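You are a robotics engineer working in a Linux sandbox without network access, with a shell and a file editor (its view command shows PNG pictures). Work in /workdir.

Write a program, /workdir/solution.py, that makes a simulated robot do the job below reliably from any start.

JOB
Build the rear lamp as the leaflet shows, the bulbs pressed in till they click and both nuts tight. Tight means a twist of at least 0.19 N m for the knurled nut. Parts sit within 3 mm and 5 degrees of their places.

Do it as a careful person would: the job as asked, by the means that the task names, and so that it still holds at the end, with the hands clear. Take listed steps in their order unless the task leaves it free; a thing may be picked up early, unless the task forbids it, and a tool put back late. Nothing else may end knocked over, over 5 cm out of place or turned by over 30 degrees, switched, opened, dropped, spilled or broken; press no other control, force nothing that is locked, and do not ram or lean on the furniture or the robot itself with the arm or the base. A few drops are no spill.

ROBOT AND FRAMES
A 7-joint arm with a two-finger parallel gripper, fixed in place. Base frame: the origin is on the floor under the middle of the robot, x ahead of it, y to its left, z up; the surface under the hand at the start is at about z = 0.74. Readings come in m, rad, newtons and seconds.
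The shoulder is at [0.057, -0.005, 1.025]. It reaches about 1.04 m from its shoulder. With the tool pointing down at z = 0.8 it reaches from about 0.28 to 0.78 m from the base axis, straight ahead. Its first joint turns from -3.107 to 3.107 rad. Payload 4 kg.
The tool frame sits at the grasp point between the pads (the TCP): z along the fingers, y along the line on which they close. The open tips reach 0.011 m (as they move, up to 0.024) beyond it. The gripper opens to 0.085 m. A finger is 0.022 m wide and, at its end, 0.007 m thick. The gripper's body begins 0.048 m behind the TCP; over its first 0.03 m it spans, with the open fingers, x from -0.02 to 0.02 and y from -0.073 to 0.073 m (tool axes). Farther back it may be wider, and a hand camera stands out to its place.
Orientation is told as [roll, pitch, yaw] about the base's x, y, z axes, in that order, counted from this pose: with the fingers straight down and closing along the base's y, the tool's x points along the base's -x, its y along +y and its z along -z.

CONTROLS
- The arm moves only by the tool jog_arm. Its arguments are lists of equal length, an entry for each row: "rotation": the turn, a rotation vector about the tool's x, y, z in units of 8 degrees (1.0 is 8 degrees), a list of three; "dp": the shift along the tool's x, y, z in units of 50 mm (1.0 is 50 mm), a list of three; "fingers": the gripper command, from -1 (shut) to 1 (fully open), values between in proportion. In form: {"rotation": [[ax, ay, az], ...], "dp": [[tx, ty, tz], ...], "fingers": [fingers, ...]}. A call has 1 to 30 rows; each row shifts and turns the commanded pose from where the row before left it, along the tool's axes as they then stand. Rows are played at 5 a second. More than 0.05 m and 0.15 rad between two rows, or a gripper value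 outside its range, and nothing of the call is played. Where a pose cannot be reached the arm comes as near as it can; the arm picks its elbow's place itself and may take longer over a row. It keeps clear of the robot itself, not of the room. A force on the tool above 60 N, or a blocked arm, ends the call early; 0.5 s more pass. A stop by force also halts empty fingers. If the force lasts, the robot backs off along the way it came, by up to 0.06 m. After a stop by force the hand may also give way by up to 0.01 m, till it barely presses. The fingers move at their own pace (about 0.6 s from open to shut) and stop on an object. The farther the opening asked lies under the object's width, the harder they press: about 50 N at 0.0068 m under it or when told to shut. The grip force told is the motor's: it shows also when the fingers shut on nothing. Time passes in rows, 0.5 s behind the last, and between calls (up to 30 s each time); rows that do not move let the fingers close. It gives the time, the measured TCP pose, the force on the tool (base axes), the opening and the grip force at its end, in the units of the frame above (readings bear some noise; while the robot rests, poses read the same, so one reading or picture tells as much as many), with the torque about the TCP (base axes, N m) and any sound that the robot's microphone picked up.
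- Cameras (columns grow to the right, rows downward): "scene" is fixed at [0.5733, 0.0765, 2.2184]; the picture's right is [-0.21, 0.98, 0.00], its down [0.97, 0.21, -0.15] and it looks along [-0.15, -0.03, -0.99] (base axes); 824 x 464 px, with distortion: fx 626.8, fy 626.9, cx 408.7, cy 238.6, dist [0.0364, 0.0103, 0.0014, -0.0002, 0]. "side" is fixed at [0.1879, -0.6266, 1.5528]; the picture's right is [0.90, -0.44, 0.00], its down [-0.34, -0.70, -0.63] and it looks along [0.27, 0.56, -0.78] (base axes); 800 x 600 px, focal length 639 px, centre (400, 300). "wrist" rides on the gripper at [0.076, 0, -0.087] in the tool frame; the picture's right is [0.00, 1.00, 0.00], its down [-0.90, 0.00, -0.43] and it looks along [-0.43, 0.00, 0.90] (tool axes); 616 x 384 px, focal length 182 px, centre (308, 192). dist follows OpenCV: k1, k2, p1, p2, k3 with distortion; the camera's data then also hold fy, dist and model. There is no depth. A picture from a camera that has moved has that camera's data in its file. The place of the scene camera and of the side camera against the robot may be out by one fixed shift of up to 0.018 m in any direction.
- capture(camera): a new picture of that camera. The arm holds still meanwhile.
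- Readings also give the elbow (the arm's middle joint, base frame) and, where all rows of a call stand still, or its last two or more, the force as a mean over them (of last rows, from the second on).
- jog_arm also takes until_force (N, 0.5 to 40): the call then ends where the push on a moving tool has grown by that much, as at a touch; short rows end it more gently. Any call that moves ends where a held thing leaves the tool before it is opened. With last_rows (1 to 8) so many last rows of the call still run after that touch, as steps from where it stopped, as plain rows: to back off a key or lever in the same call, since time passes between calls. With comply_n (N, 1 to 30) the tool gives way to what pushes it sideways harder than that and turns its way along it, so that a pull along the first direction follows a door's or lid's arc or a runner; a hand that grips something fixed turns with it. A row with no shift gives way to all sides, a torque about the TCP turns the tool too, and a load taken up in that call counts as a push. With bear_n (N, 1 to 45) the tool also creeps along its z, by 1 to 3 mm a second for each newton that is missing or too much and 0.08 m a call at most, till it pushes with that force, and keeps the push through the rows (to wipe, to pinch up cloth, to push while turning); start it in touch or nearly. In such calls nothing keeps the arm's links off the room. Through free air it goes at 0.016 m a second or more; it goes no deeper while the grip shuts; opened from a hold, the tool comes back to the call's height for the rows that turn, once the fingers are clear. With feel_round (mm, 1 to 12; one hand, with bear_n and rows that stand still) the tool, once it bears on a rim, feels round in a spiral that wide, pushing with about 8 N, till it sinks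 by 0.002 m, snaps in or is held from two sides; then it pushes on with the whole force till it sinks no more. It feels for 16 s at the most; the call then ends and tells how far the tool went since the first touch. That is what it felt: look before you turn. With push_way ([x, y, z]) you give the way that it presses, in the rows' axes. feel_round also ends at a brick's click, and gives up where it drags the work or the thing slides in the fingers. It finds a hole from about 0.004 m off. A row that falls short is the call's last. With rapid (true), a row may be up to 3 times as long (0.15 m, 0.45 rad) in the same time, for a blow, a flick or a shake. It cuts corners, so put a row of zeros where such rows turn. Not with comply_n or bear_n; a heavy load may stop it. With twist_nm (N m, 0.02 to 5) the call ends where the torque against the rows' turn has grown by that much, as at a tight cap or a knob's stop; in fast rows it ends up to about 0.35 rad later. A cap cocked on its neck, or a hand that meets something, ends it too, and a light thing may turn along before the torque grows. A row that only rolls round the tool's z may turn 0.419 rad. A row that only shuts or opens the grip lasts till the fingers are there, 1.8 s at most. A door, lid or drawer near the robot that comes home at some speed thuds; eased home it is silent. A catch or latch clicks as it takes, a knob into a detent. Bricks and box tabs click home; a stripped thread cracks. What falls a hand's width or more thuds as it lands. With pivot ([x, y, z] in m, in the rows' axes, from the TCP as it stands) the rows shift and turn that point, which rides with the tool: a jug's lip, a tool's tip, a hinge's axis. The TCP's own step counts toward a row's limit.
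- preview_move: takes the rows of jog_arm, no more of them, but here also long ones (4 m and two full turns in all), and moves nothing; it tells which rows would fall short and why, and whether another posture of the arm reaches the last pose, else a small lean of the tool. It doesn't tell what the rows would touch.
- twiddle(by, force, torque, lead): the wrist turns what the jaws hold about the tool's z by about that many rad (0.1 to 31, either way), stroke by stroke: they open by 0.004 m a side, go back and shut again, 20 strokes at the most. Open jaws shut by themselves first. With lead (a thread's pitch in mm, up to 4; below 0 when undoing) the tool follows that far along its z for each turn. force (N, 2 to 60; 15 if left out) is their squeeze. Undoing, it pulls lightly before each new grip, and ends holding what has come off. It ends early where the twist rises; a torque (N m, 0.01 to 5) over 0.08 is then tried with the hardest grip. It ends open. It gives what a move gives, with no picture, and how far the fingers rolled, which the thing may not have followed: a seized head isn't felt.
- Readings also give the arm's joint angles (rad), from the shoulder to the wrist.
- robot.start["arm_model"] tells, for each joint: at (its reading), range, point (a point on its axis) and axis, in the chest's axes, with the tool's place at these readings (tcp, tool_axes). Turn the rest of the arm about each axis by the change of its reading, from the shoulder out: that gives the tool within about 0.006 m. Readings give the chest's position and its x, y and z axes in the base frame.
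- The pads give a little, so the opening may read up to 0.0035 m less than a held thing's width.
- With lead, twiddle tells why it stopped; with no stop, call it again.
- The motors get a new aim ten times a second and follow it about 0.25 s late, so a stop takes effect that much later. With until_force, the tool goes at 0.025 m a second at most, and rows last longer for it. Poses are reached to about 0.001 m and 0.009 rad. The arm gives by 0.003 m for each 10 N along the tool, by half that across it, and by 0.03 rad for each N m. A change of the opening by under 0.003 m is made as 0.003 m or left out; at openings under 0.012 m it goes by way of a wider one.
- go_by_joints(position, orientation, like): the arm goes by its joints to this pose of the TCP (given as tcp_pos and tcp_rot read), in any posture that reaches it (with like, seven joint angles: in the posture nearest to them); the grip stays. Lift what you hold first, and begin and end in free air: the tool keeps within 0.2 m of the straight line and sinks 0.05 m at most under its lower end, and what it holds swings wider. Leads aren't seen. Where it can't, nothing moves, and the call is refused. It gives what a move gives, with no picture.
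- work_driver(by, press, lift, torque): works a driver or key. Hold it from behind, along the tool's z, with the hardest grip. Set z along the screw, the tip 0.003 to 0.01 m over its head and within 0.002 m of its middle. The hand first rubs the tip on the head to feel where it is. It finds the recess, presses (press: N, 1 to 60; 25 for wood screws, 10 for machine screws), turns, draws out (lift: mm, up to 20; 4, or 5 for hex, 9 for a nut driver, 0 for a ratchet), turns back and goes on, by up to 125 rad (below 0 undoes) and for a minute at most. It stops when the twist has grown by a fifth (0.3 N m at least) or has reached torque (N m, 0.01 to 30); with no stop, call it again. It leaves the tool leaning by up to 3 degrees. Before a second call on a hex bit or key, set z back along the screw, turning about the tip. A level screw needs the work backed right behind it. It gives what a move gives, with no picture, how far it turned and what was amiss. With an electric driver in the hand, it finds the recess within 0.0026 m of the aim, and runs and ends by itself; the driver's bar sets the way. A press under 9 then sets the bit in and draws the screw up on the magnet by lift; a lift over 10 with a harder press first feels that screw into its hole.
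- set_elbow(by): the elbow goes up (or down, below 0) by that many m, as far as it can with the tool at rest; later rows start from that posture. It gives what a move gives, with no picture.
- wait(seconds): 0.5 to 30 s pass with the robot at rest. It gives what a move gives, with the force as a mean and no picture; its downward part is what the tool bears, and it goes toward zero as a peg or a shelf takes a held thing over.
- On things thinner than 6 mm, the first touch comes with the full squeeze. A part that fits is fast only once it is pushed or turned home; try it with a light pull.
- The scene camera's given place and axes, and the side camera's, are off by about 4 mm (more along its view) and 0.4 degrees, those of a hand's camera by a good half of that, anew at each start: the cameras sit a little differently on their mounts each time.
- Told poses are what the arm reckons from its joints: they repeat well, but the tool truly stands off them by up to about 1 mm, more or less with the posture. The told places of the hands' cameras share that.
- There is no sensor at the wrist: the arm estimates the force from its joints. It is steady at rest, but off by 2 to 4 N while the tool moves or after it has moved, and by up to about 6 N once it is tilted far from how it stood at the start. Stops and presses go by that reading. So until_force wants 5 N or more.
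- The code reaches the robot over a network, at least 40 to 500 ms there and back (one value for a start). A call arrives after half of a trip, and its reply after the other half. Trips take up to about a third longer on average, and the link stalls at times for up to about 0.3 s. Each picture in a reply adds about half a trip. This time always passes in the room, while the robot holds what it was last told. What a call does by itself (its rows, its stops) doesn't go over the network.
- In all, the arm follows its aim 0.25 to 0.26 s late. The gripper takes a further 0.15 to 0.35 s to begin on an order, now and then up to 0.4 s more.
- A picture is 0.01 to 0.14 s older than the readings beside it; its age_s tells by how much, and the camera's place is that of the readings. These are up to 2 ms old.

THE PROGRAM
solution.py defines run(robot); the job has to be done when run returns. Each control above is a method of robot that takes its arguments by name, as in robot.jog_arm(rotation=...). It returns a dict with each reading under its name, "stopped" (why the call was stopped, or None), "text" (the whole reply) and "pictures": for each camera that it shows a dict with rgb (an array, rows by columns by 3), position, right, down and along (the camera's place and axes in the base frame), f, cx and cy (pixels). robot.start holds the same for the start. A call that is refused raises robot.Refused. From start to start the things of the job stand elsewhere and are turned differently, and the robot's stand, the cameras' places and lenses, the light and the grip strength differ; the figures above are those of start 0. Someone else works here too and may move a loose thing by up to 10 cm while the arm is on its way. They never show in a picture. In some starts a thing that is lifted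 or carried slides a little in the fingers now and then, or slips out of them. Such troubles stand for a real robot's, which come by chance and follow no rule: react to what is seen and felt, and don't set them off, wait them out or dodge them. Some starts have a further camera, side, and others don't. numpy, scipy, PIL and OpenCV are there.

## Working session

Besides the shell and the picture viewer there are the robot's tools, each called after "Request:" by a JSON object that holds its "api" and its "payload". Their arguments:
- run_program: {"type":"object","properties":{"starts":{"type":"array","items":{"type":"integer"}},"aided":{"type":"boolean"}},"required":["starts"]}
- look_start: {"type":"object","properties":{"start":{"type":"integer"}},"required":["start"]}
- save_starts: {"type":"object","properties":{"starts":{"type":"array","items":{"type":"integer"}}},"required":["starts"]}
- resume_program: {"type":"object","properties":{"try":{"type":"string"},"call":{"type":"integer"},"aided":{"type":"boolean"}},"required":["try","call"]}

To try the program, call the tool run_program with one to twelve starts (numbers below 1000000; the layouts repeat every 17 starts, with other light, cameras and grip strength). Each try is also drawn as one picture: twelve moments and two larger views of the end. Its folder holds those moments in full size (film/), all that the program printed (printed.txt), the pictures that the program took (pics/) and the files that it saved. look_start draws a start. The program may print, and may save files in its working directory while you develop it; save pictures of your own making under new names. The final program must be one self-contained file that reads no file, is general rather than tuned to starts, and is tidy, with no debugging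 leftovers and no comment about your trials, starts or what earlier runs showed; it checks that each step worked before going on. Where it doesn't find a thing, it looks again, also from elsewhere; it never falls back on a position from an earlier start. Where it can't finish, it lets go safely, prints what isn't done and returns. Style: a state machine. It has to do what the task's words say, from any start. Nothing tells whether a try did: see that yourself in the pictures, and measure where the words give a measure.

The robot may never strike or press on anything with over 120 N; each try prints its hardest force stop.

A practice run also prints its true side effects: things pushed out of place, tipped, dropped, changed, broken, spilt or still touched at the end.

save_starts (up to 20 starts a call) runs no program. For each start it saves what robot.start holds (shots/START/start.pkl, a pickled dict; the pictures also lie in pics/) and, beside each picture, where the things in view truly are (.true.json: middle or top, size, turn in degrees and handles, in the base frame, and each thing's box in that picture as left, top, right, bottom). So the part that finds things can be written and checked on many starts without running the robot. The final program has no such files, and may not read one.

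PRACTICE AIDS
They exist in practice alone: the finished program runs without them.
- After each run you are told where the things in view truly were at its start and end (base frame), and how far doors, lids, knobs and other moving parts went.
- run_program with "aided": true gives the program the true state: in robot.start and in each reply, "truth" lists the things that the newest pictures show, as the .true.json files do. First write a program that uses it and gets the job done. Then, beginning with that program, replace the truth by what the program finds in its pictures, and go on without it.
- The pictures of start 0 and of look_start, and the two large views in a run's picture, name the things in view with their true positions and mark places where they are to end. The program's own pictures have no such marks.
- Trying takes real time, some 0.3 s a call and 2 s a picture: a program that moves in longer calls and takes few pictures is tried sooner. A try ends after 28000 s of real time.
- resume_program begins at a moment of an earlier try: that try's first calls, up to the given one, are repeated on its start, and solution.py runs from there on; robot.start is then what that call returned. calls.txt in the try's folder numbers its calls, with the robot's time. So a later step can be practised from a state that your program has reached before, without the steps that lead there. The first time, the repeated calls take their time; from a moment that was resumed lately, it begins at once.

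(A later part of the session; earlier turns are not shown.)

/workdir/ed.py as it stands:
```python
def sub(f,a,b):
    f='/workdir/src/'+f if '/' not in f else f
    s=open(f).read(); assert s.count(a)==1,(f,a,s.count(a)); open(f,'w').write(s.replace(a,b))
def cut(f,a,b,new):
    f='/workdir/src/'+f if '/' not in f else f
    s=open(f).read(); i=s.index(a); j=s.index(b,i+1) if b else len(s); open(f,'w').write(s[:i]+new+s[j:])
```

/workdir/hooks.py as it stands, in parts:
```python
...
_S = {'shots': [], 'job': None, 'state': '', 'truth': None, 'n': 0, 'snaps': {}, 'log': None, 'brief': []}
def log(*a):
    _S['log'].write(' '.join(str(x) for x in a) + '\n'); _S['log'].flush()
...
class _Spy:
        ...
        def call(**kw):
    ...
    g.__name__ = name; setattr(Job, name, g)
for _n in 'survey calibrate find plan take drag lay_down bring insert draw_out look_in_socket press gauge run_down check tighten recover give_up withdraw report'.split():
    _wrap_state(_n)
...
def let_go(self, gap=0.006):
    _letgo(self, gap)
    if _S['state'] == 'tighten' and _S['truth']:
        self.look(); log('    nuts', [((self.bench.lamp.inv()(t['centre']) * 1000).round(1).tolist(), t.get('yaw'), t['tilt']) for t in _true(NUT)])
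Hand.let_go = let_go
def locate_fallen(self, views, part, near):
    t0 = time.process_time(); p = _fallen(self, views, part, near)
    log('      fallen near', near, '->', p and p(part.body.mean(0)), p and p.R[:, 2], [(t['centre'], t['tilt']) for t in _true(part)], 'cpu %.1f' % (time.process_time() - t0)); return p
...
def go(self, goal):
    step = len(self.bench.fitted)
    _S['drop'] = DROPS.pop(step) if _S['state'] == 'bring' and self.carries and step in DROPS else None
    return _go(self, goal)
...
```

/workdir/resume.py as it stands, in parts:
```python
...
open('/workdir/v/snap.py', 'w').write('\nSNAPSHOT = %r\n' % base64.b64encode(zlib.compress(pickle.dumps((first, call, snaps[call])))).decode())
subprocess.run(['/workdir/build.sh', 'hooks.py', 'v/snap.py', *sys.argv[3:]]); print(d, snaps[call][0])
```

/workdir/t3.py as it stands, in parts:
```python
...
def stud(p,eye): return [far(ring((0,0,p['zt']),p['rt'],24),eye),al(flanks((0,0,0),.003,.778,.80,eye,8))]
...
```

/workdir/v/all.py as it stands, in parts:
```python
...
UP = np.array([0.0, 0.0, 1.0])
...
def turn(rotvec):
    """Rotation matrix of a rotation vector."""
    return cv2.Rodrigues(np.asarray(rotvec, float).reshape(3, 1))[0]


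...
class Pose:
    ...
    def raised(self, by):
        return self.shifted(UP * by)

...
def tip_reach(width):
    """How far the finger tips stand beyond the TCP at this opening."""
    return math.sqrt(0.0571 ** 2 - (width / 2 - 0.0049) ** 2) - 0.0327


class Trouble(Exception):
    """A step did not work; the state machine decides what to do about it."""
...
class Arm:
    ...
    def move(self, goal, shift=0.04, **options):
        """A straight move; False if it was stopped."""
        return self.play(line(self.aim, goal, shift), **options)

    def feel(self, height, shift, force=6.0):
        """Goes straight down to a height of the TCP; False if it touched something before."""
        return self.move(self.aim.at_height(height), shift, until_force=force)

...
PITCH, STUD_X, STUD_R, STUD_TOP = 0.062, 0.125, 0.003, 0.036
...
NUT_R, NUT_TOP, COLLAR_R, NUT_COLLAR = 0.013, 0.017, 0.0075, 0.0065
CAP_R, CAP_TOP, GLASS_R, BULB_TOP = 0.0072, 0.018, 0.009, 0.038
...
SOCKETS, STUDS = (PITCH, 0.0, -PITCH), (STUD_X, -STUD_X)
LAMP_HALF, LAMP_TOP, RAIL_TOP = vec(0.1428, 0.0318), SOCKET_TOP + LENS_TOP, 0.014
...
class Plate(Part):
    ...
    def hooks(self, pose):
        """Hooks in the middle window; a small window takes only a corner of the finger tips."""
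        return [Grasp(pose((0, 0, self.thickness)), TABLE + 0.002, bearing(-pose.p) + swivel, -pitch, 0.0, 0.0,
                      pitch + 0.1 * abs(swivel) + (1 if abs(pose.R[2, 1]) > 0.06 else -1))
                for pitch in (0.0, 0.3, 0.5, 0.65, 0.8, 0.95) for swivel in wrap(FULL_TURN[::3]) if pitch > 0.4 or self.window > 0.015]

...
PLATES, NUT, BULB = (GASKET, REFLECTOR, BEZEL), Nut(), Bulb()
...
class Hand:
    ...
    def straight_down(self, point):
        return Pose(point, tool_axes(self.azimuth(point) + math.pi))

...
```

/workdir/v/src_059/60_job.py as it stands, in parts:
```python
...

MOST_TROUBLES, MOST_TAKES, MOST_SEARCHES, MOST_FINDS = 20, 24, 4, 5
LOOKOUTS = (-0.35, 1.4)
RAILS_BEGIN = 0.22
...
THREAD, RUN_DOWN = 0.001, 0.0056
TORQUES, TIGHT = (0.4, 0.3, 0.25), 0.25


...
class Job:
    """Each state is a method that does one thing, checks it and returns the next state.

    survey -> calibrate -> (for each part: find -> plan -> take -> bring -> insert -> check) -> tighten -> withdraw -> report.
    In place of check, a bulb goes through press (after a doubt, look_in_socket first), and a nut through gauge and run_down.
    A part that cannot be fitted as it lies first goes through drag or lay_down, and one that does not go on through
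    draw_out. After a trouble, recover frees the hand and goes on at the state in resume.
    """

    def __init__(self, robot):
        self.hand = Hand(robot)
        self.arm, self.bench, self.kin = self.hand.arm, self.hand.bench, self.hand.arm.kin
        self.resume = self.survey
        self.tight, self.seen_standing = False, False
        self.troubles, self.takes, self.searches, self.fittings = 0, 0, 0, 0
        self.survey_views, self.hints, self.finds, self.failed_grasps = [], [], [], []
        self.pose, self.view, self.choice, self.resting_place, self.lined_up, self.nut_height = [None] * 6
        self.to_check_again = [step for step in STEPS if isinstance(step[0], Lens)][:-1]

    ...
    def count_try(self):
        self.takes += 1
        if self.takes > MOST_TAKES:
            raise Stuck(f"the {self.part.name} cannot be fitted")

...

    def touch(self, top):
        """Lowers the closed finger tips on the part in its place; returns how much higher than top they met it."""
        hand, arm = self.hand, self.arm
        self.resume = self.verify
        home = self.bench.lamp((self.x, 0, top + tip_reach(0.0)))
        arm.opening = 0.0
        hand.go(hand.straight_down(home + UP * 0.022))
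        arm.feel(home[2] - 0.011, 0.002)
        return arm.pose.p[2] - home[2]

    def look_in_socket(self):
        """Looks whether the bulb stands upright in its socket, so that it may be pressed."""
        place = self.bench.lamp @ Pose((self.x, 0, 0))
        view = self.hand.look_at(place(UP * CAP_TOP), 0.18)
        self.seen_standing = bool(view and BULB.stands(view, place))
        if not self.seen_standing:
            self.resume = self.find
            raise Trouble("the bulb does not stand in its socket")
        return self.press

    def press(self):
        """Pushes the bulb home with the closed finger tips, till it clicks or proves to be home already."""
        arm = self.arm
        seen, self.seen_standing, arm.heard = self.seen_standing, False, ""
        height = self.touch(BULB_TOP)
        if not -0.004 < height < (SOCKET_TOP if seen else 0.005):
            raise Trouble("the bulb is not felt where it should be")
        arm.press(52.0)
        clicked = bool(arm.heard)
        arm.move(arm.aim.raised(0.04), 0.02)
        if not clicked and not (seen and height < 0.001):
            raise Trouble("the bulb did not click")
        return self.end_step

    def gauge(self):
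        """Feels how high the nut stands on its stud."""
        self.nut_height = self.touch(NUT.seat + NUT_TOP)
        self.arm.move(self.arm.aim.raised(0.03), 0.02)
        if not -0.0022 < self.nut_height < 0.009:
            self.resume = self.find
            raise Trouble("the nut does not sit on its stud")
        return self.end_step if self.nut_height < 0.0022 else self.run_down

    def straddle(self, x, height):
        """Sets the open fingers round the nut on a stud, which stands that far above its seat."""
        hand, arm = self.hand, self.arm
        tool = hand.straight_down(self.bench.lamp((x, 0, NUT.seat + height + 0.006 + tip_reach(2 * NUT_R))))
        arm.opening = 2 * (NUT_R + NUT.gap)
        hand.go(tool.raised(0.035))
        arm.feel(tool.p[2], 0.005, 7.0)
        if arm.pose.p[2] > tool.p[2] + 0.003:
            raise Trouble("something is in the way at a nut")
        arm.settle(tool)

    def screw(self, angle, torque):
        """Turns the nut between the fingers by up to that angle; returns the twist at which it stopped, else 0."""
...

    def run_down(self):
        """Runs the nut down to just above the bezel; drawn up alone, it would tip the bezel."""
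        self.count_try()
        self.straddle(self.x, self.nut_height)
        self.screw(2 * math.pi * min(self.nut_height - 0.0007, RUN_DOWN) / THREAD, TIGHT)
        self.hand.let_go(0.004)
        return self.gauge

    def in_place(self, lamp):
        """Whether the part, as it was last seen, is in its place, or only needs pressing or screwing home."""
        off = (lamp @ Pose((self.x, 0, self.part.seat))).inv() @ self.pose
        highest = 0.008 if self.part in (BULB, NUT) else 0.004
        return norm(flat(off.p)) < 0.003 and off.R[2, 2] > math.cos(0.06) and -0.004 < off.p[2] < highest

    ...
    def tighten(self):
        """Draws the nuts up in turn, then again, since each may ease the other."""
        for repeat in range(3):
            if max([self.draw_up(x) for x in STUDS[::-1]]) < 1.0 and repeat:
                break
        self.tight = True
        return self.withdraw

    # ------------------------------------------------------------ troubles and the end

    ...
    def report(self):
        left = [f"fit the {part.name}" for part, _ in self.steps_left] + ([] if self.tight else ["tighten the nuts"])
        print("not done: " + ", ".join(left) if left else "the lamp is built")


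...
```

```bash
cd /workdir && cat shots.py; sed -n 140,456p src/40_parts.py
```

```text
import sys
from dev import *
def shots(run,start="*"):
    out=[]
    for s in pickle.load(open(glob.glob(f'/workdir/runs/{int(run):03d}_start{start}/shots.pkl')[0],'rb')):
        m=Mount()
        if isinstance(s,tuple):
            m.true=Pose(s[3],s[4]); v=View(s[1],s[2],m); v.tag=s[0]
        else:
            m.true=Pose(*s['mount']); p=dict(s['pic']); p['rgb']=cv2.imdecode(p['rgb'],1); s['pic']=p
            v=View(p,s['width'],m) if s['cam']=='wrist' else View(p); v.tag=s['tag']; v.s=s
            for k in('lamp','leaflet','held','pose'): setattr(v,k,s[k] and Pose(*s[k]))
            v.step=s['step']; v.truth=s['truth']; v.part=STEPS[min(v.step,10)][0]
        out.append(v)
    return out
def model(v,part,P): return P(part.edges(P.inv()(v.camera.p)).points)
class FakeRobot:
    class Refused(Exception): pass
def fake_job(start,v):
    R=FakeRobot(); R.start=pickle.load(open(f'/workdir/shots/{start}/start.pkl','rb')); j=Job(R)
    j.bench.lamp=v.lamp; j.bench.leaflet=v.leaflet; j.bench.fitted=STEPS[:v.step]; j.view=v; return j
if __name__=='__main__':
    V=shots(*sys.argv[1].split("."))
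    if len(sys.argv)>2:
        idx=eval(sys.argv[2]); crop=eval(sys.argv[3]); sc=float(sys.argv[4]); cols=int(sys.argv[5])
        sheet('v/a.png',[draw(V[i],None,sc,crop) for i in idx],cols,[f'{i} {V[i].tag}' for i in idx])
    else: print([(i,v.tag) for i,v in enumerate(V)])
def on_end(middle, step):
    """Upright and upside-down poses with the part's point at that height in the origin, or a step beside it."""
    return [Pose(by, turn([0, tilt, 0])) @ Pose(UP * -middle)
            for tilt in (0.0, math.pi) for by in box_corners((0, -step, step), (0, -step, step), (0,))]


class Part:
    """What all parts share. The heights of a fitting are those of the underside, above the housing's top:

    it is lined up at entry, lowered towards aim, let go if it got as deep as enough, and ends at seat.
    """

    squeeze, wider = 0.003, 0.006
    lever = 0.03
    aside = 0.0
    headings = ()
    swivels, skids, sway, creep = (0.0,), (), (0.01, 0.015, 0.01), 0.0006
    foot = np.zeros((1, 3))
    play = (0.002, 0.002, 0.0003, 0.002, 0.002, STIFF)
    tumble = (0.005, 0.005, 0.005, 0.3, 0.3, STIFF)

    def coloured(self, pose):
        """The points at which the part shows its colour."""
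        return pose(self.skin)

    def colour_share(self, view, pose):
        points = self.coloured(pose)
        return float(view.tint_at(self.tint, points).sum() / max(view.sees(points).sum(), len(points) / 3))

    def credit(self, views, pose):
        """How far marks other than its edges bear out a pose, from 0 to 1."""
        return 1.0

    def lowest(self, pose):
        return pose(self.body)[:, 2].min()

    def lying(self, pose):
        """How the part comes to rest when it is let go in this pose."""
        return upright(flat(pose.p) + UP * TABLE, pose.yaw)

    def layings(self, pose):
        """The turns about the line between the pads that may be made before the part is laid down, best first."""
        return [lambda across: np.eye(3)]

    def seat_yaws(self, held):
        """The part's turns on the lamp that bring the hand to one of the allowed headings."""
        return [angle - bearing(held.R[1]) + math.pi / 2 for angle in self.headings]


class Plate(Part):
    """A flat part with three windows and a stud hole at each end."""

    squeeze, lever, aside = 0.06, STUD_X, 0.07
    swivels, sway = (0.0, 0.12, -0.12, 0.25, -0.25), (0.02, 0.06, 0.01)
    skids = (0.004, -0.004, 0.008, -0.008, 0.012, -0.012)
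    foot = box_corners(STUDS, (0,), (0,))
    play = (0.002, 0.002, 0.0005, 0.01, 0.005, 0.02)
    tumble = (0.006, 0.006, 0.006, 0.2, 0.08, 0.05)
    skin = box_corners((-0.135, -0.113, -0.095, -0.031, 0.031, 0.095, 0.113, 0.135), (-0.02, 0.02), (0.004,))
    attitudes = [Pose(R=turn([roll, pitch, 0])) for roll in (0, 0.35, -0.35) for pitch in (0, 0.12, -0.12, 0.24, -0.24)]

    def __init__(self, name, tint, thickness, window, seat, entry, enough, dip, collar=0.0):
        self.name, self.tint, self.thickness, self.window, self.collar = name, tint, thickness, window, collar
        self.seat, self.entry, self.aim, self.enough, self.dip = seat, entry, seat - 0.003, enough, dip
        self.body = box_corners(np.linspace(-1, 1, 9) * PLATE_HALF[0], PLATE_HALF[1] * vec(-1, 1), (0, thickness + collar))
        self.plan_height = RAIL_TOP + thickness
        face, windows = without(strip(0.135, 0, 0.026), disc(0, window + 0.003, SOCKETS)), disc(window - 0.012, window - 0.003, SOCKETS)
        self.stencil = Stencil(0.15, 0.004, HALF_TURN, 0.4, (tint, face, 1.5), ("no " + tint, windows, 0.7),
                               ("bench", strip(0.13, 0.034, 0.044), 0.5))
        shade = "dark" if tint == "grey" else tint
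        self.blobs = [Stencil(0.15, 0.004, HALF_TURN, 0.2, (shade, face, 1.5), ("no " + shade, windows, 0.3),
                              ("no " + shade, strip(0.13, 0.034, 0.044), 0.5))]

    def edges(self, eye):
        top = self.thickness
        pieces = [clean_rim(rounded_rectangle(PLATE_HALF, 0.0123, top), eye)]
        pieces += [ring((x, 0, top), 0.0033, 12) for x in STUDS]
        pieces += [clean_rim(hole((x, 0, top + self.collar), self.window, 36), eye) for x in SOCKETS]
        return Edges(*pieces)

    def guesses(self, spot):
        level = [(spot.at_height(TABLE + z), [0.005, 0.005, 0.0005, 0.002, 0.002, 0.05], 1.0) for z in (RAIL_TOP, 0.0)]
        leaning = [(spot.at_height(TABLE + 0.01).nudged(vec(0, 0, 0, roll, 0, 0)), [0.005, 0.005, 0.005, 0.12, 0.06, 0.05], 0.9)
                   for roll in (0.0, 0.3, -0.3)]
        return level + leaning

    def grasps(self, pose):
        roll = abs(pose.R[2, 1])
        width, sag = 2 * PLATE_HALF[1] * math.sqrt(1 - roll ** 2) + self.thickness * roll, PLATE_HALF[1] * roll
        found = []
        for side in (1, -1):
            yaw = bearing(-side * pose.R[:, 0])
            for x, cost in ((0.031, 0.0), (0.0, 0.2), (0.06, 0.4), (-0.031, 0.5), (-0.07, 1.0), (0.08, 1.0)):
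                anchor = pose((side * x, 0, 0)) - UP * sag
                found += [Grasp(anchor, max(TABLE - 0.0008, anchor[2] - self.dip), yaw, pitch, width, gap,
                                cost + 2 * abs(pitch) + tightness + 20 * max(0.0, roll - 0.1), roll < 0.06 and abs(x) < 0.065)
                          for pitch in (0.0, -0.2, 0.2, -0.4, 0.4, -0.7) for gap, tightness in ((0.01, 0), (0.005, 0.3), (0.0025, 0.6))]
            if self.window > 0.02:
                found += [Grasp(pose((x, 0, 0)), TABLE + 0.001, yaw + math.pi / 2, pitch, PITCH - 2 * self.window + 0.004, 0.014,
                                0.5 + 2 * abs(pitch)) for x in (-PITCH / 2, PITCH / 2) for pitch in (0.0, -0.4, -0.7, -0.85)]
        return found + self.hooks(pose) + self.leaning_grasps(pose)

    def hooks(self, pose):
        """Hooks in the middle window; a small window takes only a corner of the finger tips."""
        return [Grasp(pose((0, 0, self.thickness)), TABLE + 0.002, bearing(-pose.p) + swivel, -pitch, 0.0, 0.0,
                      pitch + 0.1 * abs(swivel) + (1 if abs(pose.R[2, 1]) > 0.06 else -1))
                for pitch in (0.0, 0.3, 0.5, 0.65, 0.8, 0.95) for swivel in wrap(FULL_TURN[::3]) if pitch > 0.4 or self.window > 0.015]

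    def leaning_grasps(self, pose):
        """Grasps that lean sideways with a plate that is propped up on something."""
        cost = 3.0 if abs(pose.R[2, 1]) > 0.06 else math.inf
        return [Grasp(pose((side * x, 0, PAD_DEPTH - self.dip)), TABLE, bearing(-side * pose.R[:, 1]) - math.pi / 2, pitch,
                      2 * PLATE_HALF[1], gap, cost + 10 * abs(x - 0.03) + 2 * abs(pitch) - 60 * gap, abs(x) < 0.065,
                      roll=math.asin(-side * pose.R[2, 1]))
                for side in (1, -1) for x in (0.031, 0.0, 0.06, -0.031, -0.07, 0.08)
                for pitch in (0.0, -0.3, 0.3, -0.6) for gap in (0.008, 0.003)]

    def on_edge(self, pose, tool):
        """The pose of a leaning plate that the closing fingers have stood up between them."""
        face = tool.R[:, 1] * np.sign(tool.R[:, 1] @ pose.R[:, 2])
        middle = pose.p - face * (face @ (pose.p - tool.p) + self.thickness / 2)
        return Pose(middle, turn(swing(pose.R[:, 2], face)) @ pose.R).at_height(self.lowest(pose) + PLATE_HALF[1])

    def seat_yaws(self, held):
        return [0.0, math.pi]


class Turned(Part):
    """A round part that stands on its underside and is taken by its waist."""

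    creep = 0.0002

    def guesses(self, spot):
        step = self.radius / 3.3
        return [(spot.at_height(TABLE).shifted(by), [step, step, 0.0003, 0.002, 0.002, STIFF], 1.0)
                for by in box_corners((0, -step, step), (0, -step, step), (0,))]

    def grasps(self, pose):
        axis = pose.R[:, 2]
        yaws = FULL_TURN if abs(axis[2]) > 0.98 else bearing(axis) + FULL_TURN[::6]
        return [Grasp(pose((0, 0, self.waist)), self.lowest(pose) + self.clearance, yaw, pitch, 2 * self.radius, self.gap,
                      2 * abs(pitch), axis[2] > 0.995 and abs(pitch) <= self.steepest,
                      axis[2] < 0.7 and tool_axes(yaw, pitch)[:, 2] @ axis < -0.7)
                for yaw in yaws for pitch in (0.0, -0.2, 0.2, -0.4, 0.4, -0.6, 0.6, -0.8, -1.0)]

    def lying(self, pose):
        return super().lying(pose) if pose.R[2, 2] > 0.7 else pose

    def layings(self, pose):
        def turned_to(tilt, across):
            axis = pose.R[:, 2]
            return turn(across * (tilt - math.atan2(axis @ np.cross(across, UP), axis[2])))

        return [functools.partial(turned_to, tilt) for tilt in (0.0, 0.3, -0.3, 1.6, -1.6) if math.cos(tilt) > pose.R[2, 2] - 0.4]


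class Lens(Turned):
    radius, waist, clearance, gap, steepest = LENS_R, 0.019, 0.008, 0.012, 0.4
    dome = lathe([(LENS_R, FLANGE_TOP), (LENS_R, LENS_TOP - 0.002), (LENS_R - 0.0017, LENS_TOP - 0.0003)])
    body = np.vstack([dome, lathe([(FLANGE_R, 0), (FLANGE_R, FLANGE_TOP)])])[::4]
    skin, brim = lathe([(0.017, 0.008), (0.017, 0.026)])[::6], ring((0, 0, 0), (LENS_BORE + FLANGE_R) / 2, 16)[0]
    attitudes = attitudes(LENS_TOP / 2, (0.45, 0.95, 1.5)) + on_end(LENS_TOP / 2, 0.005)
    plan_height, squeeze, wider, aside = 0.025, 0.0035, 0.01, 0.08
    seat = SOCKET_TOP
    entry, aim, enough = seat + 0.01, seat + 0.0015, seat + 0.004
    headings = (0.0, math.pi)

    def __init__(self, colour):
        self.name = colour + " lens"
        self.tint, shade = ("grey", "pale") if colour == "white" else (colour, colour)
        self.stencil = Stencil(0.05, 0.002, [0.0], 0.45, (colour, disc(0, 0.021), 2.0), ("no " + shade, disc(0.036, 0.048), 2.0))
        self.blobs = [Stencil(0.05, 0.002, [0.0], 0.2, (self.tint, disc(0, 0.02), 2.0), (shade, disc(0, 0.025), 0.7),
                              ("no " + colour, disc(0.032, 0.044), 1.0), ("no " + self.tint, disc(0.032, 0.044), 0.3)),
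                      Stencil(0.05, 0.002, [0.0], 0.2, (colour, disc(LENS_BORE, FLANGE_R), 2.0), ("no bench", disc(0, LENS_BORE), 2.0),
                              ("no " + colour, disc(0.032, 0.044), 2.0))]

    def coloured(self, pose):
        """The inside of a lens that lies upside down may be dark, so its brim counts then."""
        return pose(self.brim if pose.R[2, 2] < -0.9 else self.skin)

    def edges(self, eye):
        dome = outline(self.dome, eye, 64)
        top, flange = ring((0, 0, LENS_TOP - 0.001), LENS_R - 0.0004, 48), ring((0, 0, FLANGE_TOP), FLANGE_R, 48)
        if eye[2] < 0:
            return Edges(only(dome, dome[0][:, 2] > 0.012 - 0.02 * unit(eye)[2]), ring((0, 0, 0), FLANGE_R, 64),
                         ring((0, 0, 0), LENS_BORE, 32))
        return Edges(only(dome, dome[0][:, 2] > 0.012), only(top, facing(top, eye)), only(flange, facing(flange, eye)))


class Nut(Turned):
    name, tint = "nut", "grey"
    radius, waist, clearance, gap, steepest = NUT_R, 0.013, 0.002, 0.009, 0.0
    wheel = lathe([(NUT_R, NUT_COLLAR), (NUT_R, NUT_TOP - 0.0005)])
    body = np.vstack([wheel, lathe([(COLLAR_R, 0)])])[::4]
    skin = ring((0, 0, NUT_TOP - 0.003), 0.008, 12)[0]
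    rim = np.array([heading(math.pi + angle) * radius + UP * z for angle in np.arcsin(np.linspace(-0.85, 0.85, 9))
                    for radius, heights in ((NUT_R, (0.008, 0.0107, 0.0133, 0.016)), (COLLAR_R, (0.001, 0.0035))) for z in heights])
    beside_rim = np.vstack([box_corners((-0.011,), np.linspace(-0.009, 0.009, 7), (0.02,)),
                            box_corners((-0.004,), (-0.016, 0.016), (0.009, 0.015)),
                            box_corners((-0.005,), (-0.011, 0.011), (0.0, 0.003)),
                            box_corners((-0.006,), (-0.004, 0, 0.004), (-0.003,))])
    attitudes = attitudes(0.011, (0.4, 0.75)) + on_end(0.01, 0.003)
    plan_height = 0.014
    seat = 0.023
    entry, aim, enough = STUD_TOP + 0.003, STUD_TOP - 0.012, STUD_TOP - 0.004
    headings = FULL_TURN
    stencil = Stencil(0.03, 0.0015, [0.0], 0.45, ("grey", disc(0.004, 0.012), 1.5), ("no wood", disc(0, 0.018), 2.0),
                      ("no grey", disc(0.02, 0.029), 2.0), ("bench", disc(0.02, 0.029), 0.5))
    blobs = [Stencil(0.03, 0.0015, [0.0], 0.3, (tint, disc(0, 0.011), 1.0), ("no " + tint, disc(0.018, 0.026), 1.0))
             for tint in ("grey", "pale")]

    def edges(self, eye):
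        rise = unit(eye - UP * NUT_TOP / 2)[2]
        top = [ring((0, 0, NUT_TOP - 0.0005), NUT_R - 0.0001, 40), ring((0, 0, NUT_TOP), STUD_R, 20)]
        if rise > 0.6:
            return Edges(*top)
        under = [ring((0, 0, 0), COLLAR_R, 24), ring((0, 0, 0), STUD_R, 12)]
        return Edges(outline(self.wheel, eye, 48), *(top if rise > 0.2 else under if rise < -0.2 else []))

    def credit(self, views, pose):
        """The upper face has a dark hole; unless it gleams, it is of one shade, which ends at its edge."""
        z, radius = (NUT_TOP, NUT_R) if pose.R[2, 2] > 0 else (0.0, COLLAR_R)
        plain = False
        for view in views:
            hole, face, beyond = (view.sample(view.soft, view.project(pose(lathe([(r, z) for r in radii]))))
                                  for radii in ([0.0008], np.linspace(0.0052, radius - 0.0018, 3), [radius + 0.0028]))
            shade = np.median(face, 0)
            if hole.mean() >= 0.5 * shade.mean():
                return 0.0
            inside, outside = ((abs(colours - shade).max(1) < 0.17 * shade.mean()).mean() for colours in (face, beyond))
            plain |= inside > 0.9 and outside < 0.5
        return 1.0 if plain else 0.5

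    def shows_knurl(self, view, pose):
        """Whether the side of the rim that faces the camera is striped."""
        angles = bearing(pose.inv()(view.camera.p)) + np.linspace(-0.9, 0.9, 40)
        points = [[heading(angle) * NUT_R + UP * z for angle in angles] for z in (0.009, 0.0115, 0.014)]
        shades = view.sample(view.rgb, view.project(pose(points)), cv2.INTER_CUBIC).mean((0, 2))[None]
        return (shades - cv2.GaussianBlur(shades, (0, 0), 3)).std() > 6


class Bulb(Part):
    name, tint, squeeze = "bulb", "brass", 0.0025
    cap = lathe([(CAP_R - 0.0015, 0), (CAP_R, 0.0018), (CAP_R, CAP_TOP)])
    glass = lathe([(CAP_R, CAP_TOP), (GLASS_R, CAP_TOP + 0.004), (GLASS_R, BULB_TOP - 0.004), (0.006, BULB_TOP)])
    body = np.vstack([cap, glass])[::6]
    skin = box_corners((-0.003, 0.003), (-0.003, 0.003), (0.004, 0.009, 0.014))
    attitudes = attitudes(CAP_TOP / 2, (0.9, 1.48, 1.95))
    plan_height = 0.009
    play = (0.0005, 0.002, 0.003, 0.1, 0.02, STIFF)
    seat = 0.0
    entry, aim, enough = SOCKET_TOP + 0.003, SOCKET_TOP - 0.009, SOCKET_TOP - 0.006
    headings = [side * angle for side in (1, -1) for angle in (0.7, 1.0, 1.3, 1.84, 2.14, 2.44)]
    stencil = Stencil(0.025, 0.0015, [0.0], 0.3, ("brass", disc(0, 0.007), 1.0),
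                      ("no wood", disc(0.014, 0.024), 1.5), ("bench", disc(0.014, 0.024), 0.5))
    blobs = [Stencil(0.025, 0.0015, [0.0], 0.15, ("brass", disc(0, 0.007), 1.0), ("no brass", disc(0.014, 0.022), 1.0))]

    def edges(self, eye):
        cap, glass = outline(self.cap, eye, 56), outline(self.glass, eye, 24)
        neck = ring((0, 0, CAP_TOP), CAP_R, 24)
        return Edges(only(cap, cap[0][:, 2] < CAP_TOP - 0.001), only(neck, facing(neck, eye)),
                     only(glass, glass[0][:, 2] > CAP_TOP + 0.003), vivid=True)

    def credit(self, views, pose):
        """The glass looks grey; unlike a stretch of wooden rail, the cap differs in colour from what lies beyond its ends."""
        if np.mean([view.tint_at("grey", pose(self.skin + UP * CAP_TOP)) for view in views]) < 0.35:
            return 0.0
        for view in views:
            colours = view.sample(view.soft, view.project(pose(box_corners((0,), (0,), (-0.005, CAP_TOP / 2, CAP_TOP + 0.005)))))
            if np.ptp(colours, axis=0).max() > 0.2 * colours.mean():
                return 1.0
        return 0.0

    def stands(self, view, place):
        """Whether a picture from straight above shows the top of the cap, through the glass, as a warm disc in that place."""
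        cap, around = (view.sample(view.soft, view.project(place(ring(UP * CAP_TOP, radius, 16)[0]))) @ (1, 0, -1)
                       for radius in (0.0045, 0.0135))
        return np.percentile(cap, 15) > np.percentile(around, 85)

    def guesses(self, spot):
        return [(spot.at_height(TABLE + 0.0077) @ attitude, [0.0005, 0.003, 0.003, 0.3, 0.03, STIFF], 1.0)
                for attitude in attitudes(CAP_TOP / 2, (BULB_LIES,))]

    def lying(self, pose):
        return upright(flat(pose.p) + UP * (TABLE + 0.007), bearing(pose.R[:, 2])) @ Pose(R=turn([0, BULB_LIES, 0]))

    def grasps(self, pose):
        along, floor = bearing(pose.R[:, 2]), self.lowest(pose) + 0.002
        slope = float(np.clip(math.acos(pose.R[2, 2]) - BULB_LIES, -0.75, 0.25))
        found = [Grasp(pose((0, 0, 0.027)), floor + 0.001, along, -math.pi / 4 - slope, 2 * GLASS_R, gap, cost, True)
                 for gap, cost in ((0.01, 0.0), (0.005, 0.3))]
        for flip in (0.0, math.pi):
            for pitch in (0.0, -0.4, 0.4, -0.7, -0.9):
                for skew in (0.0, 0.4, -0.4):
                    cost = abs(pitch) + 2 * abs(skew)
                    found.append(Grasp(pose((0, 0, 0.024)), floor, along + flip + skew, pitch, 2 * GLASS_R, 0.007 + 0.02 * abs(skew), cost))
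                found.append(Grasp(pose((0, 0, BULB_TOP / 2)), floor, along + flip + math.pi / 2, pitch, BULB_TOP, 0.008, 1 + abs(pitch)))
        return found


GASKET = Plate("gasket", "green", 0.004, 0.0118, seat=0.0, entry=STUD_TOP + 0.003, enough=0.02, dip=0.003)
REFLECTOR = Plate("reflector", "pale", 0.010, 0.0175, seat=0.004, entry=STUD_TOP + 0.003, enough=0.02, dip=0.001, collar=0.006)
BEZEL = Plate("bezel", "grey", 0.006, 0.0238, seat=SOCKET_TOP + FLANGE_TOP, entry=LAMP_TOP + 0.003, enough=0.025, dip=0.002)
PLATES, NUT, BULB = (GASKET, REFLECTOR, BEZEL), Nut(), Bulb()
STEPS = ([(GASKET, 0.0), (REFLECTOR, 0.0)] + [(BULB, x) for x in SOCKETS]
         + [(Lens(colour), x) for colour, x in zip(("amber", "red", "white"), SOCKETS)]
         + [(BEZEL, 0.0)] + [(NUT, x) for x in STUDS])

HOUSING_STENCIL = Stencil(0.17, 0.004, HALF_TURN, 0.2, ("dark", without(strip(0.135, 0, 0.028), disc(0, 0.015, SOCKETS)), 2.0),
                          ("wood", strip(0.16, 0.036, 0.054), 0.7), ("no dark", strip(0.16, 0.036, 0.054), 0.5),
                          ("no bench", disc(0, 0.022, SOCKETS), 1.0))
LEAFLET_STENCIL = Stencil(0.24, 0.005, None, 0.2, ("white", lambda x, y: (abs(y) < 0.205) & (0 < x) & (x < 0.025), 1.0),
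                          ("no bench", lambda x, y: (abs(y) < 0.2) & (0 < x) & (x < 0.1), 2.0),
                          ("bench", lambda x, y: (abs(y) < 0.22) & (-0.03 < x) & (x < 0), 1.0),
                          ("bench", strip(0.015, 0.215, 0.235), 0.3))
```

```bash
cd /workdir && cat ed.py resume.py && cat > t77.py <<'EOF'
from ed import *
f='src/60_job.py'
sub(f,'''TORQUES, TIGHT = (0.4, 0.3, 0.25), 0.25
''','''TORQUES, TIGHT, UNDOING = (0.4, 0.3, 0.25), 0.25, 0.8
''')
sub(f,'''MOST_TROUBLES, MOST_TAKES, MOST_SEARCHES, MOST_FINDS = 20, 24, 4, 5
''','''MOST_TROUBLES, MOST_TAKES, MOST_SEARCHES, MOST_FINDS, MOST_EASINGS = 20, 24, 4, 5, 3
''')
sub(f,'''    survey -> calibrate -> (for each part: find -> plan -> take -> bring -> insert -> check) -> tighten -> withdraw -> report.
''','''    survey -> calibrate -> (each part: find -> plan -> take -> bring -> insert -> check) -> tighten -> level -> withdraw -> report.
''')
sub(f,'''        self.troubles, self.takes, self.searches, self.fittings = 0, 0, 0, 0
''','''        self.troubles, self.takes, self.searches, self.fittings, self.easings = 0, 0, 0, 0, 0
''')
cut(f,'''    def touch(self, top):''','''    def look_in_socket''','''    def touch(self, x, top):
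        """Lowers the closed finger tips on a part of the lamp; returns how much higher than top they met it."""
        hand, arm = self.hand, self.arm
        home = self.bench.lamp((x, 0, top + tip_reach(0.0)))
        arm.opening = 0.0
        hand.go(hand.straight_down(home + UP * 0.022))
        arm.feel(home[2] - 0.011, 0.002)
        return arm.pose.p[2] - home[2]

''')
sub(f,'''        seen, self.seen_standing, arm.heard = self.seen_standing, False, ""
        height = self.touch(BULB_TOP)
''','''        seen, self.seen_standing, arm.heard = self.seen_standing, False, ""
        self.resume = self.look_in_socket
        height = self.touch(self.x, BULB_TOP)
''')
cut(f,'''    def gauge(self):''','''    def straddle''','''    def feel_nut(self, x):
        """How far the nut on a stud stands above its seat; it is felt against the lens beside it, as the arm's own heights stray."""
        heights = []
        for spot in ((math.copysign(PITCH, x), LAMP_TOP), (x, NUT.seat + NUT_TOP)):
            heights.append(self.touch(*spot))
            self.arm.move(self.arm.aim.raised(0.03), 0.02)
        return heights[1] - float(np.clip(heights[0], -0.0035, 0.0025))

    def gauge(self):
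        """Feels how high the nut stands on its stud."""
        self.resume = self.gauge
        self.nut_height = self.feel_nut(self.x)
        if not -0.0022 < self.nut_height < 0.009:
            self.resume = self.find
            raise Trouble("the nut does not sit on its stud")
        return self.end_step if self.nut_height < 0.002 else self.run_down

''')
cut(f,'''    def run_down(self):''','''    def in_place''','''    def spin_down(self, x, height):
        """Runs a nut down to just above the bezel; drawn up alone, it would tip the bezel."""
        self.straddle(x, height)
        self.screw(2 * math.pi * min(height - 0.0007, RUN_DOWN) / THREAD, TIGHT)
        self.hand.let_go(0.004)

    def run_down(self):
        self.count_try()
        self.spin_down(self.x, self.nut_height)
        return self.gauge

''')
sub(f,'''                break
        self.tight = True
        return self.withdraw
''','''                break
        return self.level

    def level(self):
        """Feels whether both nuts are down; if one is not, the other has tipped the bezel, so that one is eased by a turn."""
        height, x = max((self.feel_nut(x), x) for x in STUDS)
        self.tight = height < 0.0015
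        if self.tight or self.easings >= MOST_EASINGS:
            return self.withdraw
        self.easings += 1
        self.straddle(-x, 0.0)
        self.arm.call("twiddle", by=-2 * math.pi, force=15, torque=UNDOING, lead=-1000 * THREAD)
        self.arm.opening = self.arm.width
        self.hand.let_go(0.004)
        self.spin_down(x, height)
        return self.tighten
''')
sub(f,'''([] if self.tight else ["tighten the nuts"])''','''([] if self.tight else ["draw both nuts down tight"])''')
h='hooks.py'
sub(h,"check tighten recover","check tighten level recover")
sub(h,"""    if _S['state'] == 'tighten' and""","""    if _S['state'] in ('tighten', 'level') and""")
sub(h,"def locate_fallen(self, views, part, near):","""_touch = Job.touch
def touch(self, x, top):
    r = _touch(self, x, top); log('      touch x %.3f -> %.1f' % (x, r * 1000)); return r
Job.touch = touch
def locate_fallen(self, views, part, near):""")
EOF
python t77.py && diff v/src_059/60_job.py src/60_job.py | head -150; python resume.py 59.305 680
```

```text
def sub(f,a,b):
    f='/workdir/src/'+f if '/' not in f else f
    s=open(f).read(); assert s.count(a)==1,(f,a,s.count(a)); open(f,'w').write(s.replace(a,b))
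def cut(f,a,b,new):
    f='/workdir/src/'+f if '/' not in f else f
    s=open(f).read(); i=s.index(a); j=s.index(b,i+1) if b else len(s); open(f,'w').write(s[:i]+new+s[j:])
"""resume.py RUN.START CALL [extra files]: builds solution.py to go on from that snapshot"""
import sys, pickle, glob, zlib, base64, subprocess
run, start = sys.argv[1].split('.'); call = int(sys.argv[2])
d = glob.glob(f'/workdir/runs/{int(run):03d}_start{start}')[0]
first, snaps = pickle.load(open(d + '/snaps.pkl', 'rb'))
open('/workdir/v/snap.py', 'w').write('\nSNAPSHOT = %r\n' % base64.b64encode(zlib.compress(pickle.dumps((first, call, snaps[call])))).decode())
subprocess.run(['/workdir/build.sh', 'hooks.py', 'v/snap.py', *sys.argv[3:]]); print(d, snaps[call][0])
/workdir/runs/059_start305 tightenTraceback (most recent call last):
  File "/workdir/t77.py", line 83, in <module>
    sub(h,"check tighten recover","check tighten level recover")
    ~~~^^^^^^^^^^^^^^^^^^^^^^^^^^^^^^^^^^^^^^^^^^^^^^^^^^^^^^^^^
  File "/workdir/ed.py", line 3, in sub
    s=open(f).read(); assert s.count(a)==1,(f,a,s.count(a)); open(f,'w').write(s.replace(a,b))
      ~~~~^^^
FileNotFoundError: [Errno 2] No such file or directory: '/workdir/src/hooks.py'
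```

```bash
cd /workdir && cat > t78.py <<'EOF'
from ed import *
h='./hooks.py'
sub(h,"check tighten recover","check tighten level recover")
sub(h,"""    if _S['state'] == 'tighten' and""","""    if _S['state'] in ('tighten', 'level') and""")
sub(h,"def locate_fallen(self, views, part, near):","""_touch = Job.touch
def touch(self, x, top):
    r = _touch(self, x, top); log('      touch x %.3f -> %.1f' % (x, r * 1000)); return r
Job.touch = touch
def locate_fallen(self, views, part, near):""")
EOF
python t78.py && diff v/src_059/60_job.py src/60_job.py | head -150; python resume.py 59.305 680
```

```text
3c3
< MOST_TROUBLES, MOST_TAKES, MOST_SEARCHES, MOST_FINDS = 20, 24, 4, 5
---
> MOST_TROUBLES, MOST_TAKES, MOST_SEARCHES, MOST_FINDS, MOST_EASINGS = 20, 24, 4, 5, 3
9c9
< TORQUES, TIGHT = (0.4, 0.3, 0.25), 0.25
---
> TORQUES, TIGHT, UNDOING = (0.4, 0.3, 0.25), 0.25, 0.8
19c19
<     survey -> calibrate -> (for each part: find -> plan -> take -> bring -> insert -> check) -> tighten -> withdraw -> report.
---
>     survey -> calibrate -> (each part: find -> plan -> take -> bring -> insert -> check) -> tighten -> level -> withdraw -> report.
30c30
<         self.troubles, self.takes, self.searches, self.fittings = 0, 0, 0, 0
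---
>         self.troubles, self.takes, self.searches, self.fittings, self.easings = 0, 0, 0, 0, 0
415,416c415,416
<     def touch(self, top):
<         """Lowers the closed finger tips on the part in its place; returns how much higher than top they met it."""
---
>     def touch(self, x, top):
>         """Lowers the closed finger tips on a part of the lamp; returns how much higher than top they met it."""
418,419c418
<         self.resume = self.verify
<         home = self.bench.lamp((self.x, 0, top + tip_reach(0.0)))
---
>         home = self.bench.lamp((x, 0, top + tip_reach(0.0)))
439c438,439
<         height = self.touch(BULB_TOP)
---
>         self.resume = self.look_in_socket
>         height = self.touch(self.x, BULB_TOP)
448a449,456
>     def feel_nut(self, x):
>         """How far the nut on a stud stands above its seat; it is felt against the lens beside it, as the arm's own heights stray."""
>         heights = []
>         for spot in ((math.copysign(PITCH, x), LAMP_TOP), (x, NUT.seat + NUT_TOP)):
>             heights.append(self.touch(*spot))
>             self.arm.move(self.arm.aim.raised(0.03), 0.02)
>         return heights[1] - float(np.clip(heights[0], -0.0035, 0.0025))
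> 
451,452c459,460
<         self.nut_height = self.touch(NUT.seat + NUT_TOP)
<         self.arm.move(self.arm.aim.raised(0.03), 0.02)
---
>         self.resume = self.gauge
>         self.nut_height = self.feel_nut(self.x)
456c464
<         return self.end_step if self.nut_height < 0.0022 else self.run_down
---
>         return self.end_step if self.nut_height < 0.002 else self.run_down
480a489,494
>     def spin_down(self, x, height):
>         """Runs a nut down to just above the bezel; drawn up alone, it would tip the bezel."""
>         self.straddle(x, height)
>         self.screw(2 * math.pi * min(height - 0.0007, RUN_DOWN) / THREAD, TIGHT)
>         self.hand.let_go(0.004)
> 
482d495
<         """Runs the nut down to just above the bezel; drawn up alone, it would tip the bezel."""
484,486c497
<         self.straddle(self.x, self.nut_height)
<         self.screw(2 * math.pi * min(self.nut_height - 0.0007, RUN_DOWN) / THREAD, TIGHT)
<         self.hand.let_go(0.004)
---
>         self.spin_down(self.x, self.nut_height)
522,523c533,547
<         self.tight = True
<         return self.withdraw
---
>         return self.level
> 
>     def level(self):
>         """Feels whether both nuts are down; if one is not, the other has tipped the bezel, so that one is eased by a turn."""
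>         height, x = max((self.feel_nut(x), x) for x in STUDS)
>         self.tight = height < 0.0015
>         if self.tight or self.easings >= MOST_EASINGS:
>             return self.withdraw
>         self.easings += 1
>         self.straddle(-x, 0.0)
>         self.arm.call("twiddle", by=-2 * math.pi, force=15, torque=UNDOING, lead=-1000 * THREAD)
>         self.arm.opening = self.arm.width
>         self.hand.let_go(0.004)
>         self.spin_down(x, height)
>         return self.tighten
553c577
<         left = [f"fit the {part.name}" for part, _ in self.steps_left] + ([] if self.tight else ["tighten the nuts"])
---
>         left = [f"fit the {part.name}" for part, _ in self.steps_left] + ([] if self.tight else ["draw both nuts down tight"])
/workdir/runs/059_start305 tighten
```

Request:
{"api": "resume_program", "payload": {"try": "059_start305", "call": 680, "aided": true}}

```text
start 305: the program ran to its end; ended at 2365 s after 191 calls; force stops 0; side effects: none; picture: runs/060_start305/film.png
truly, at the start (base frame, m): lamp gasket middle [0.315, 0.581, 0.756], turned 47.0 degrees; lamp reflector middle [0.254, 0.636, 0.762], turned 45.0 degrees; amber lens middle [0.401, 0.302, 0.756], turned 5.0 degrees; red lens middle [0.681, 0.398, 0.756], turned 44.0 degrees; white lens middle [0.621, 0.49, 0.756], turned 131.0 degrees; lamp bezel middle [0.165, 0.697, 0.757], turned 46.0 degrees; lamp bulb middle [0.488, 0.185, 0.749], turned -116.0 degrees; lamp bulb middle [0.767, 0.062, 0.749], turned -102.0 degrees; lamp bulb middle [0.738, 0.241, 0.749], turned -17.0 degrees; knurled nut middle [0.658, 0.105, 0.748], turned -104.0 degrees; knurled nut middle [0.319, 0.348, 0.748], turned 119.0 degrees
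truly, at the end (base frame, m): lamp gasket middle [0.487, 0.418, 0.774], turned 135.0 degrees; lamp reflector middle [0.488, 0.419, 0.784], turned 135.0 degrees; amber lens middle [0.444, 0.463, 0.802], turned 140.0 degrees; red lens middle [0.487, 0.419, 0.802], turned -44.0 degrees; white lens middle [0.532, 0.375, 0.802], turned 56.0 degrees; lamp bezel middle [0.488, 0.418, 0.792], turned 135.0 degrees; lamp bulb middle [0.488, 0.417, 0.791], turned -73.0 degrees; lamp bulb middle [0.532, 0.374, 0.791], turned -67.0 degrees; lamp bulb middle [0.444, 0.461, 0.791], turned -172.0 degrees; knurled nut middle [0.576, 0.329, 0.803], turned 63.0 degrees; knurled nut middle [0.399, 0.506, 0.805], turned 76.0 degrees
the lamp is built@11/871
```

```bash
cd /workdir && ls runs | tail -3 && grep -v "^      fit" runs/060_start305/log.txt | cut -c1-230
```

```text
059_start141
059_start305
060_start305
[tighten] step 11 call 680 shot 0 t=1518 p=[0.576 0.329 0.867] q=[ 0.5  0.9 -0.1  1.1  0.1  1.2 -0. ]
      #684 twiddle t=1587 p=[0.5757, 0.3288, 0.8207] F=[1.2, 0.6, 0.1] T=[-0.08, 0.18, 0.06] w=0.0388/0 stop='' heard=None 13.998
      #685 twiddle t=1637 p=[0.5759, 0.3285, 0.8177] F=[0.5, 0.5, 0.5] T=[-0.04, 0.13, 0.01] w=0.0388/0 stop='the twist at the wrist rose to the torque asked for' heard=None 6.021
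      #691 twiddle t=1677 p=[0.399, 0.5051, 0.8238] F=[-0.8, 1.5, 0.6] T=[-0.27, -0.09, -0.07] w=0.0392/0 stop='the twist at the wrist rose to the torque asked for' heard=None 3.351
      #697 twiddle t=1710 p=[0.5751, 0.329, 0.8237] F=[0.3, 0.9, -0.9] T=[-0.09, 0.06, 0.1] w=0.0385/0 stop='the twist at the wrist rose to the torque asked for' heard=None 1.012
      #706 twiddle t=1739 p=[0.3993, 0.5052, 0.8243] F=[1.1, 0.5, 0.3] T=[-0.11, 0.16, -0.02] w=0.0392/0 stop='the twist at the wrist rose to the torque asked for' heard=None 0.297
      #711 twiddle t=1761 p=[0.5766, 0.3288, 0.8248] F=[0.2, 1.4, 2.2] T=[-0.15, 0.09, -0.05] w=0.0385/0 stop='the twist at the wrist rose to the torque asked for' heard=None 0.122
      #716 twiddle t=1783 p=[0.3991, 0.505, 0.8246] F=[0.3, 0.9, 1.0] T=[-0.25, 0.07, -0.01] w=0.0385/0 stop='the twist at the wrist rose to the torque asked for' heard=None 0.017
[level] step 11 call 718 shot 0 t=1786 p=[0.399 0.506 0.884] q=[ 0.9  0.9 -0.1  1.1  0.1  1.2 -0.2]
      #720 jog_arm t=1793 p=[0.4431, 0.4619, 0.8404] F=[-0.7, 0.6, 2.6] T=[-0.16, -0.1, 0.11] w=0.0000/38 stop='touch' heard=None 
      touch x 0.062 -> -1.5
      #723 jog_arm t=1801 p=[0.398, 0.5055, 0.8363] F=[0.1, 0.3, 1.4] T=[-0.06, 0.12, 0.09] w=0.0000/35 stop='touch' heard=None 
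      touch x 0.125 -> 0.4
      #726 jog_arm t=1809 p=[0.5313, 0.3739, 0.8402] F=[-0.3, 0.3, 1.9] T=[-0.19, -0.04, -0.03] w=0.0000/35 stop='touch' heard=None 
      touch x -0.062 -> -1.7
      #729 jog_arm t=1817 p=[0.5751, 0.3299, 0.8339] F=[-0.3, 1.9, 1.6] T=[-0.35, -0.01, 0.08] w=0.0000/36 stop='touch' heard=None 
      touch x -0.125 -> -2.0
      #735 twiddle t=1859 p=[0.5765, 0.3282, 0.8259] F=[-1.0, 1.4, 0.3] T=[-0.22, -0.27, -0.08] w=0.0381/0 stop='' heard=None -6.283
      #741 twiddle t=1884 p=[0.3991, 0.505, 0.8267] F=[0.7, -0.5, 1.6] T=[0.01, 0.0, -0.09] w=0.0381/0 stop='the twist at the wrist rose to the torque asked for' heard=None 0.017
[tighten] step 11 call 743 shot 0 t=1888 p=[0.399 0.505 0.886] q=[ 0.9  0.8 -0.2  1.1  0.1  1.2 -0.2]
      #750 twiddle t=1911 p=[0.5764, 0.3289, 0.8255] F=[-0.7, 0.0, 0.6] T=[-0.04, -0.15, 0.02] w=0.0385/0 stop='the twist at the wrist rose to the torque asked for' heard=None 0.0
      #759 twiddle t=1939 p=[0.3991, 0.5052, 0.8243] F=[-1.2, 1.1, 0.3] T=[-0.09, -0.13, -0.02] w=0.0381/0 stop='the twist at the wrist rose to the torque asked for' heard=None 0.035
      #768 twiddle t=1966 p=[0.5762, 0.3287, 0.8239] F=[-0.4, -0.1, 1.2] T=[0.06, -0.11, -0.02] w=0.0385/0 stop='the twist at the wrist rose to the torque asked for' heard=None 0.017
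      #777 twiddle t=1994 p=[0.3993, 0.505, 0.8252] F=[0.1, 1.3, 1.2] T=[-0.19, -0.01, -0.03] w=0.0392/0 stop='the twist at the wrist rose to the torque asked for' heard=None 0.367
[level] step 11 call 779 shot 0 t=1997 p=[0.399 0.505 0.885] q=[ 0.9  0.8 -0.1  1.1  0.   1.2 -0.5]
      #781 jog_arm t=2004 p=[0.4428, 0.4617, 0.8402] F=[0.4, -1.0, 2.7] T=[0.05, 0.04, -0.04] w=0.0000/38 stop='touch' heard=None 
      touch x 0.062 -> -1.7
      #784 jog_arm t=2012 p=[0.3977, 0.5059, 0.8366] F=[-1.0, 1.8, 0.4] T=[-0.37, -0.08, -0.02] w=0.0000/38 stop='touch' heard=None 
      touch x 0.125 -> 0.7
      #787 jog_arm t=2020 p=[0.5316, 0.3733, 0.8403] F=[0.8, 0.5, 3.8] T=[-0.08, 0.07, 0.12] w=0.0000/38 stop='touch' heard=None 
      touch x -0.062 -> -1.6
      #790 jog_arm t=2028 p=[0.575, 0.3296, 0.8337] F=[-0.6, 0.5, 2.6] T=[-0.23, -0.09, 0.06] w=0.0000/38 stop='touch' heard=None 
      touch x -0.125 -> -2.2
      #798 twiddle t=2094 p=[0.5762, 0.3287, 0.8262] F=[0.6, 1.0, 1.0] T=[-0.22, -0.01, 0.0] w=0.0374/0 stop='it turns too hard, or the strokes slip, at about 0.76 N m' heard=None -3.072
      #804 twiddle t=2116 p=[0.3992, 0.5053, 0.8273] F=[0.6, 3.1, 2.2] T=[-0.42, 0.01, 0.03] w=0.0381/0 stop='the twist at the wrist rose to the torque asked for' heard=None 0.035
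[tighten] step 11 call 806 shot 0 t=2119 p=[0.399 0.506 0.888] q=[ 0.9  0.9 -0.2  1.1  0.1  1.2 -0.1]
      #810 twiddle t=2141 p=[0.576, 0.3287, 0.8246] F=[0.4, 1.9, 0.8] T=[-0.35, -0.05, 0.06] w=0.0385/0 stop='the twist at the wrist rose to the torque asked for' heard=None 0.384
      #819 twiddle t=2168 p=[0.3994, 0.5053, 0.8247] F=[0.2, 0.8, 0.6] T=[-0.23, 0.03, -0.03] w=0.0381/0 stop='the twist at the wrist rose to the torque asked for' heard=None 0.017
      #828 twiddle t=2219 p=[0.5763, 0.3282, 0.8234] F=[-1.0, 2.1, 0.7] T=[-0.24, -0.13, 0.0] w=0.0385/0 stop='the twist at the wrist rose to the torque asked for' heard=None 3.368
      #837 twiddle t=2269 p=[0.3992, 0.5051, 0.8239] F=[0.0, 0.5, 1.4] T=[-0.1, -0.11, -0.02] w=0.0392/0 stop='the twist at the wrist rose to the torque asked for' heard=None 3.176
      #846 twiddle t=2297 p=[0.5767, 0.3289, 0.8247] F=[0.2, 0.7, 0.5] T=[-0.09, 0.07, 0.02] w=0.0392/0 stop='the twist at the wrist rose to the torque asked for' heard=None 0.297
      #855 twiddle t=2325 p=[0.3988, 0.505, 0.8248] F=[0.5, 1.3, 0.7] T=[-0.26, 0.06, -0.07] w=0.0392/0 stop='the twist at the wrist rose to the torque asked for' heard=None 0.367
[level] step 11 call 857 shot 0 t=2328 p=[0.399 0.505 0.885] q=[ 0.9  0.8 -0.1  1.1  0.1  1.2 -0.5]
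      #859 jog_arm t=2335 p=[0.443, 0.4616, 0.8403] F=[-0.2, 0.7, 2.9] T=[-0.13, -0.05, 0.02] w=0.0000/38 stop='touch' heard=None 
      touch x 0.062 -> -1.6
      #862 jog_arm t=2343 p=[0.398, 0.5059, 0.8358] F=[-0.1, 0.2, 1.7] T=[-0.1, -0.01, -0.02] w=0.0000/38 stop='touch' heard=None 
      touch x 0.125 -> -0.1
      #865 jog_arm t=2351 p=[0.5317, 0.3745, 0.8401] F=[0.2, 0.2, 2.7] T=[-0.1, -0.01, 0.07] w=0.0000/38 stop='touch' heard=None 
      touch x -0.062 -> -1.8
      #868 jog_arm t=2359 p=[0.5748, 0.3295, 0.834] F=[0.1, 0.4, 2.1] T=[-0.18, 0.09, 0.19] w=0.0000/38 stop='touch' heard=None 
      touch x -0.125 -> -1.9
[withdraw] step 11 call 869 shot 0 t=2360 p=[0.575 0.329 0.864] q=[ 0.5  0.9 -0.1  1.1  0.1  1.2 -0. ]
[report] step 11 call 871 shot 0 t=2365 p=[0.482 0.27  1.119] q=[ 0.5  0.5 -0.1  1.   0.1  1.7 -0. ]
>> the lamp is built
```

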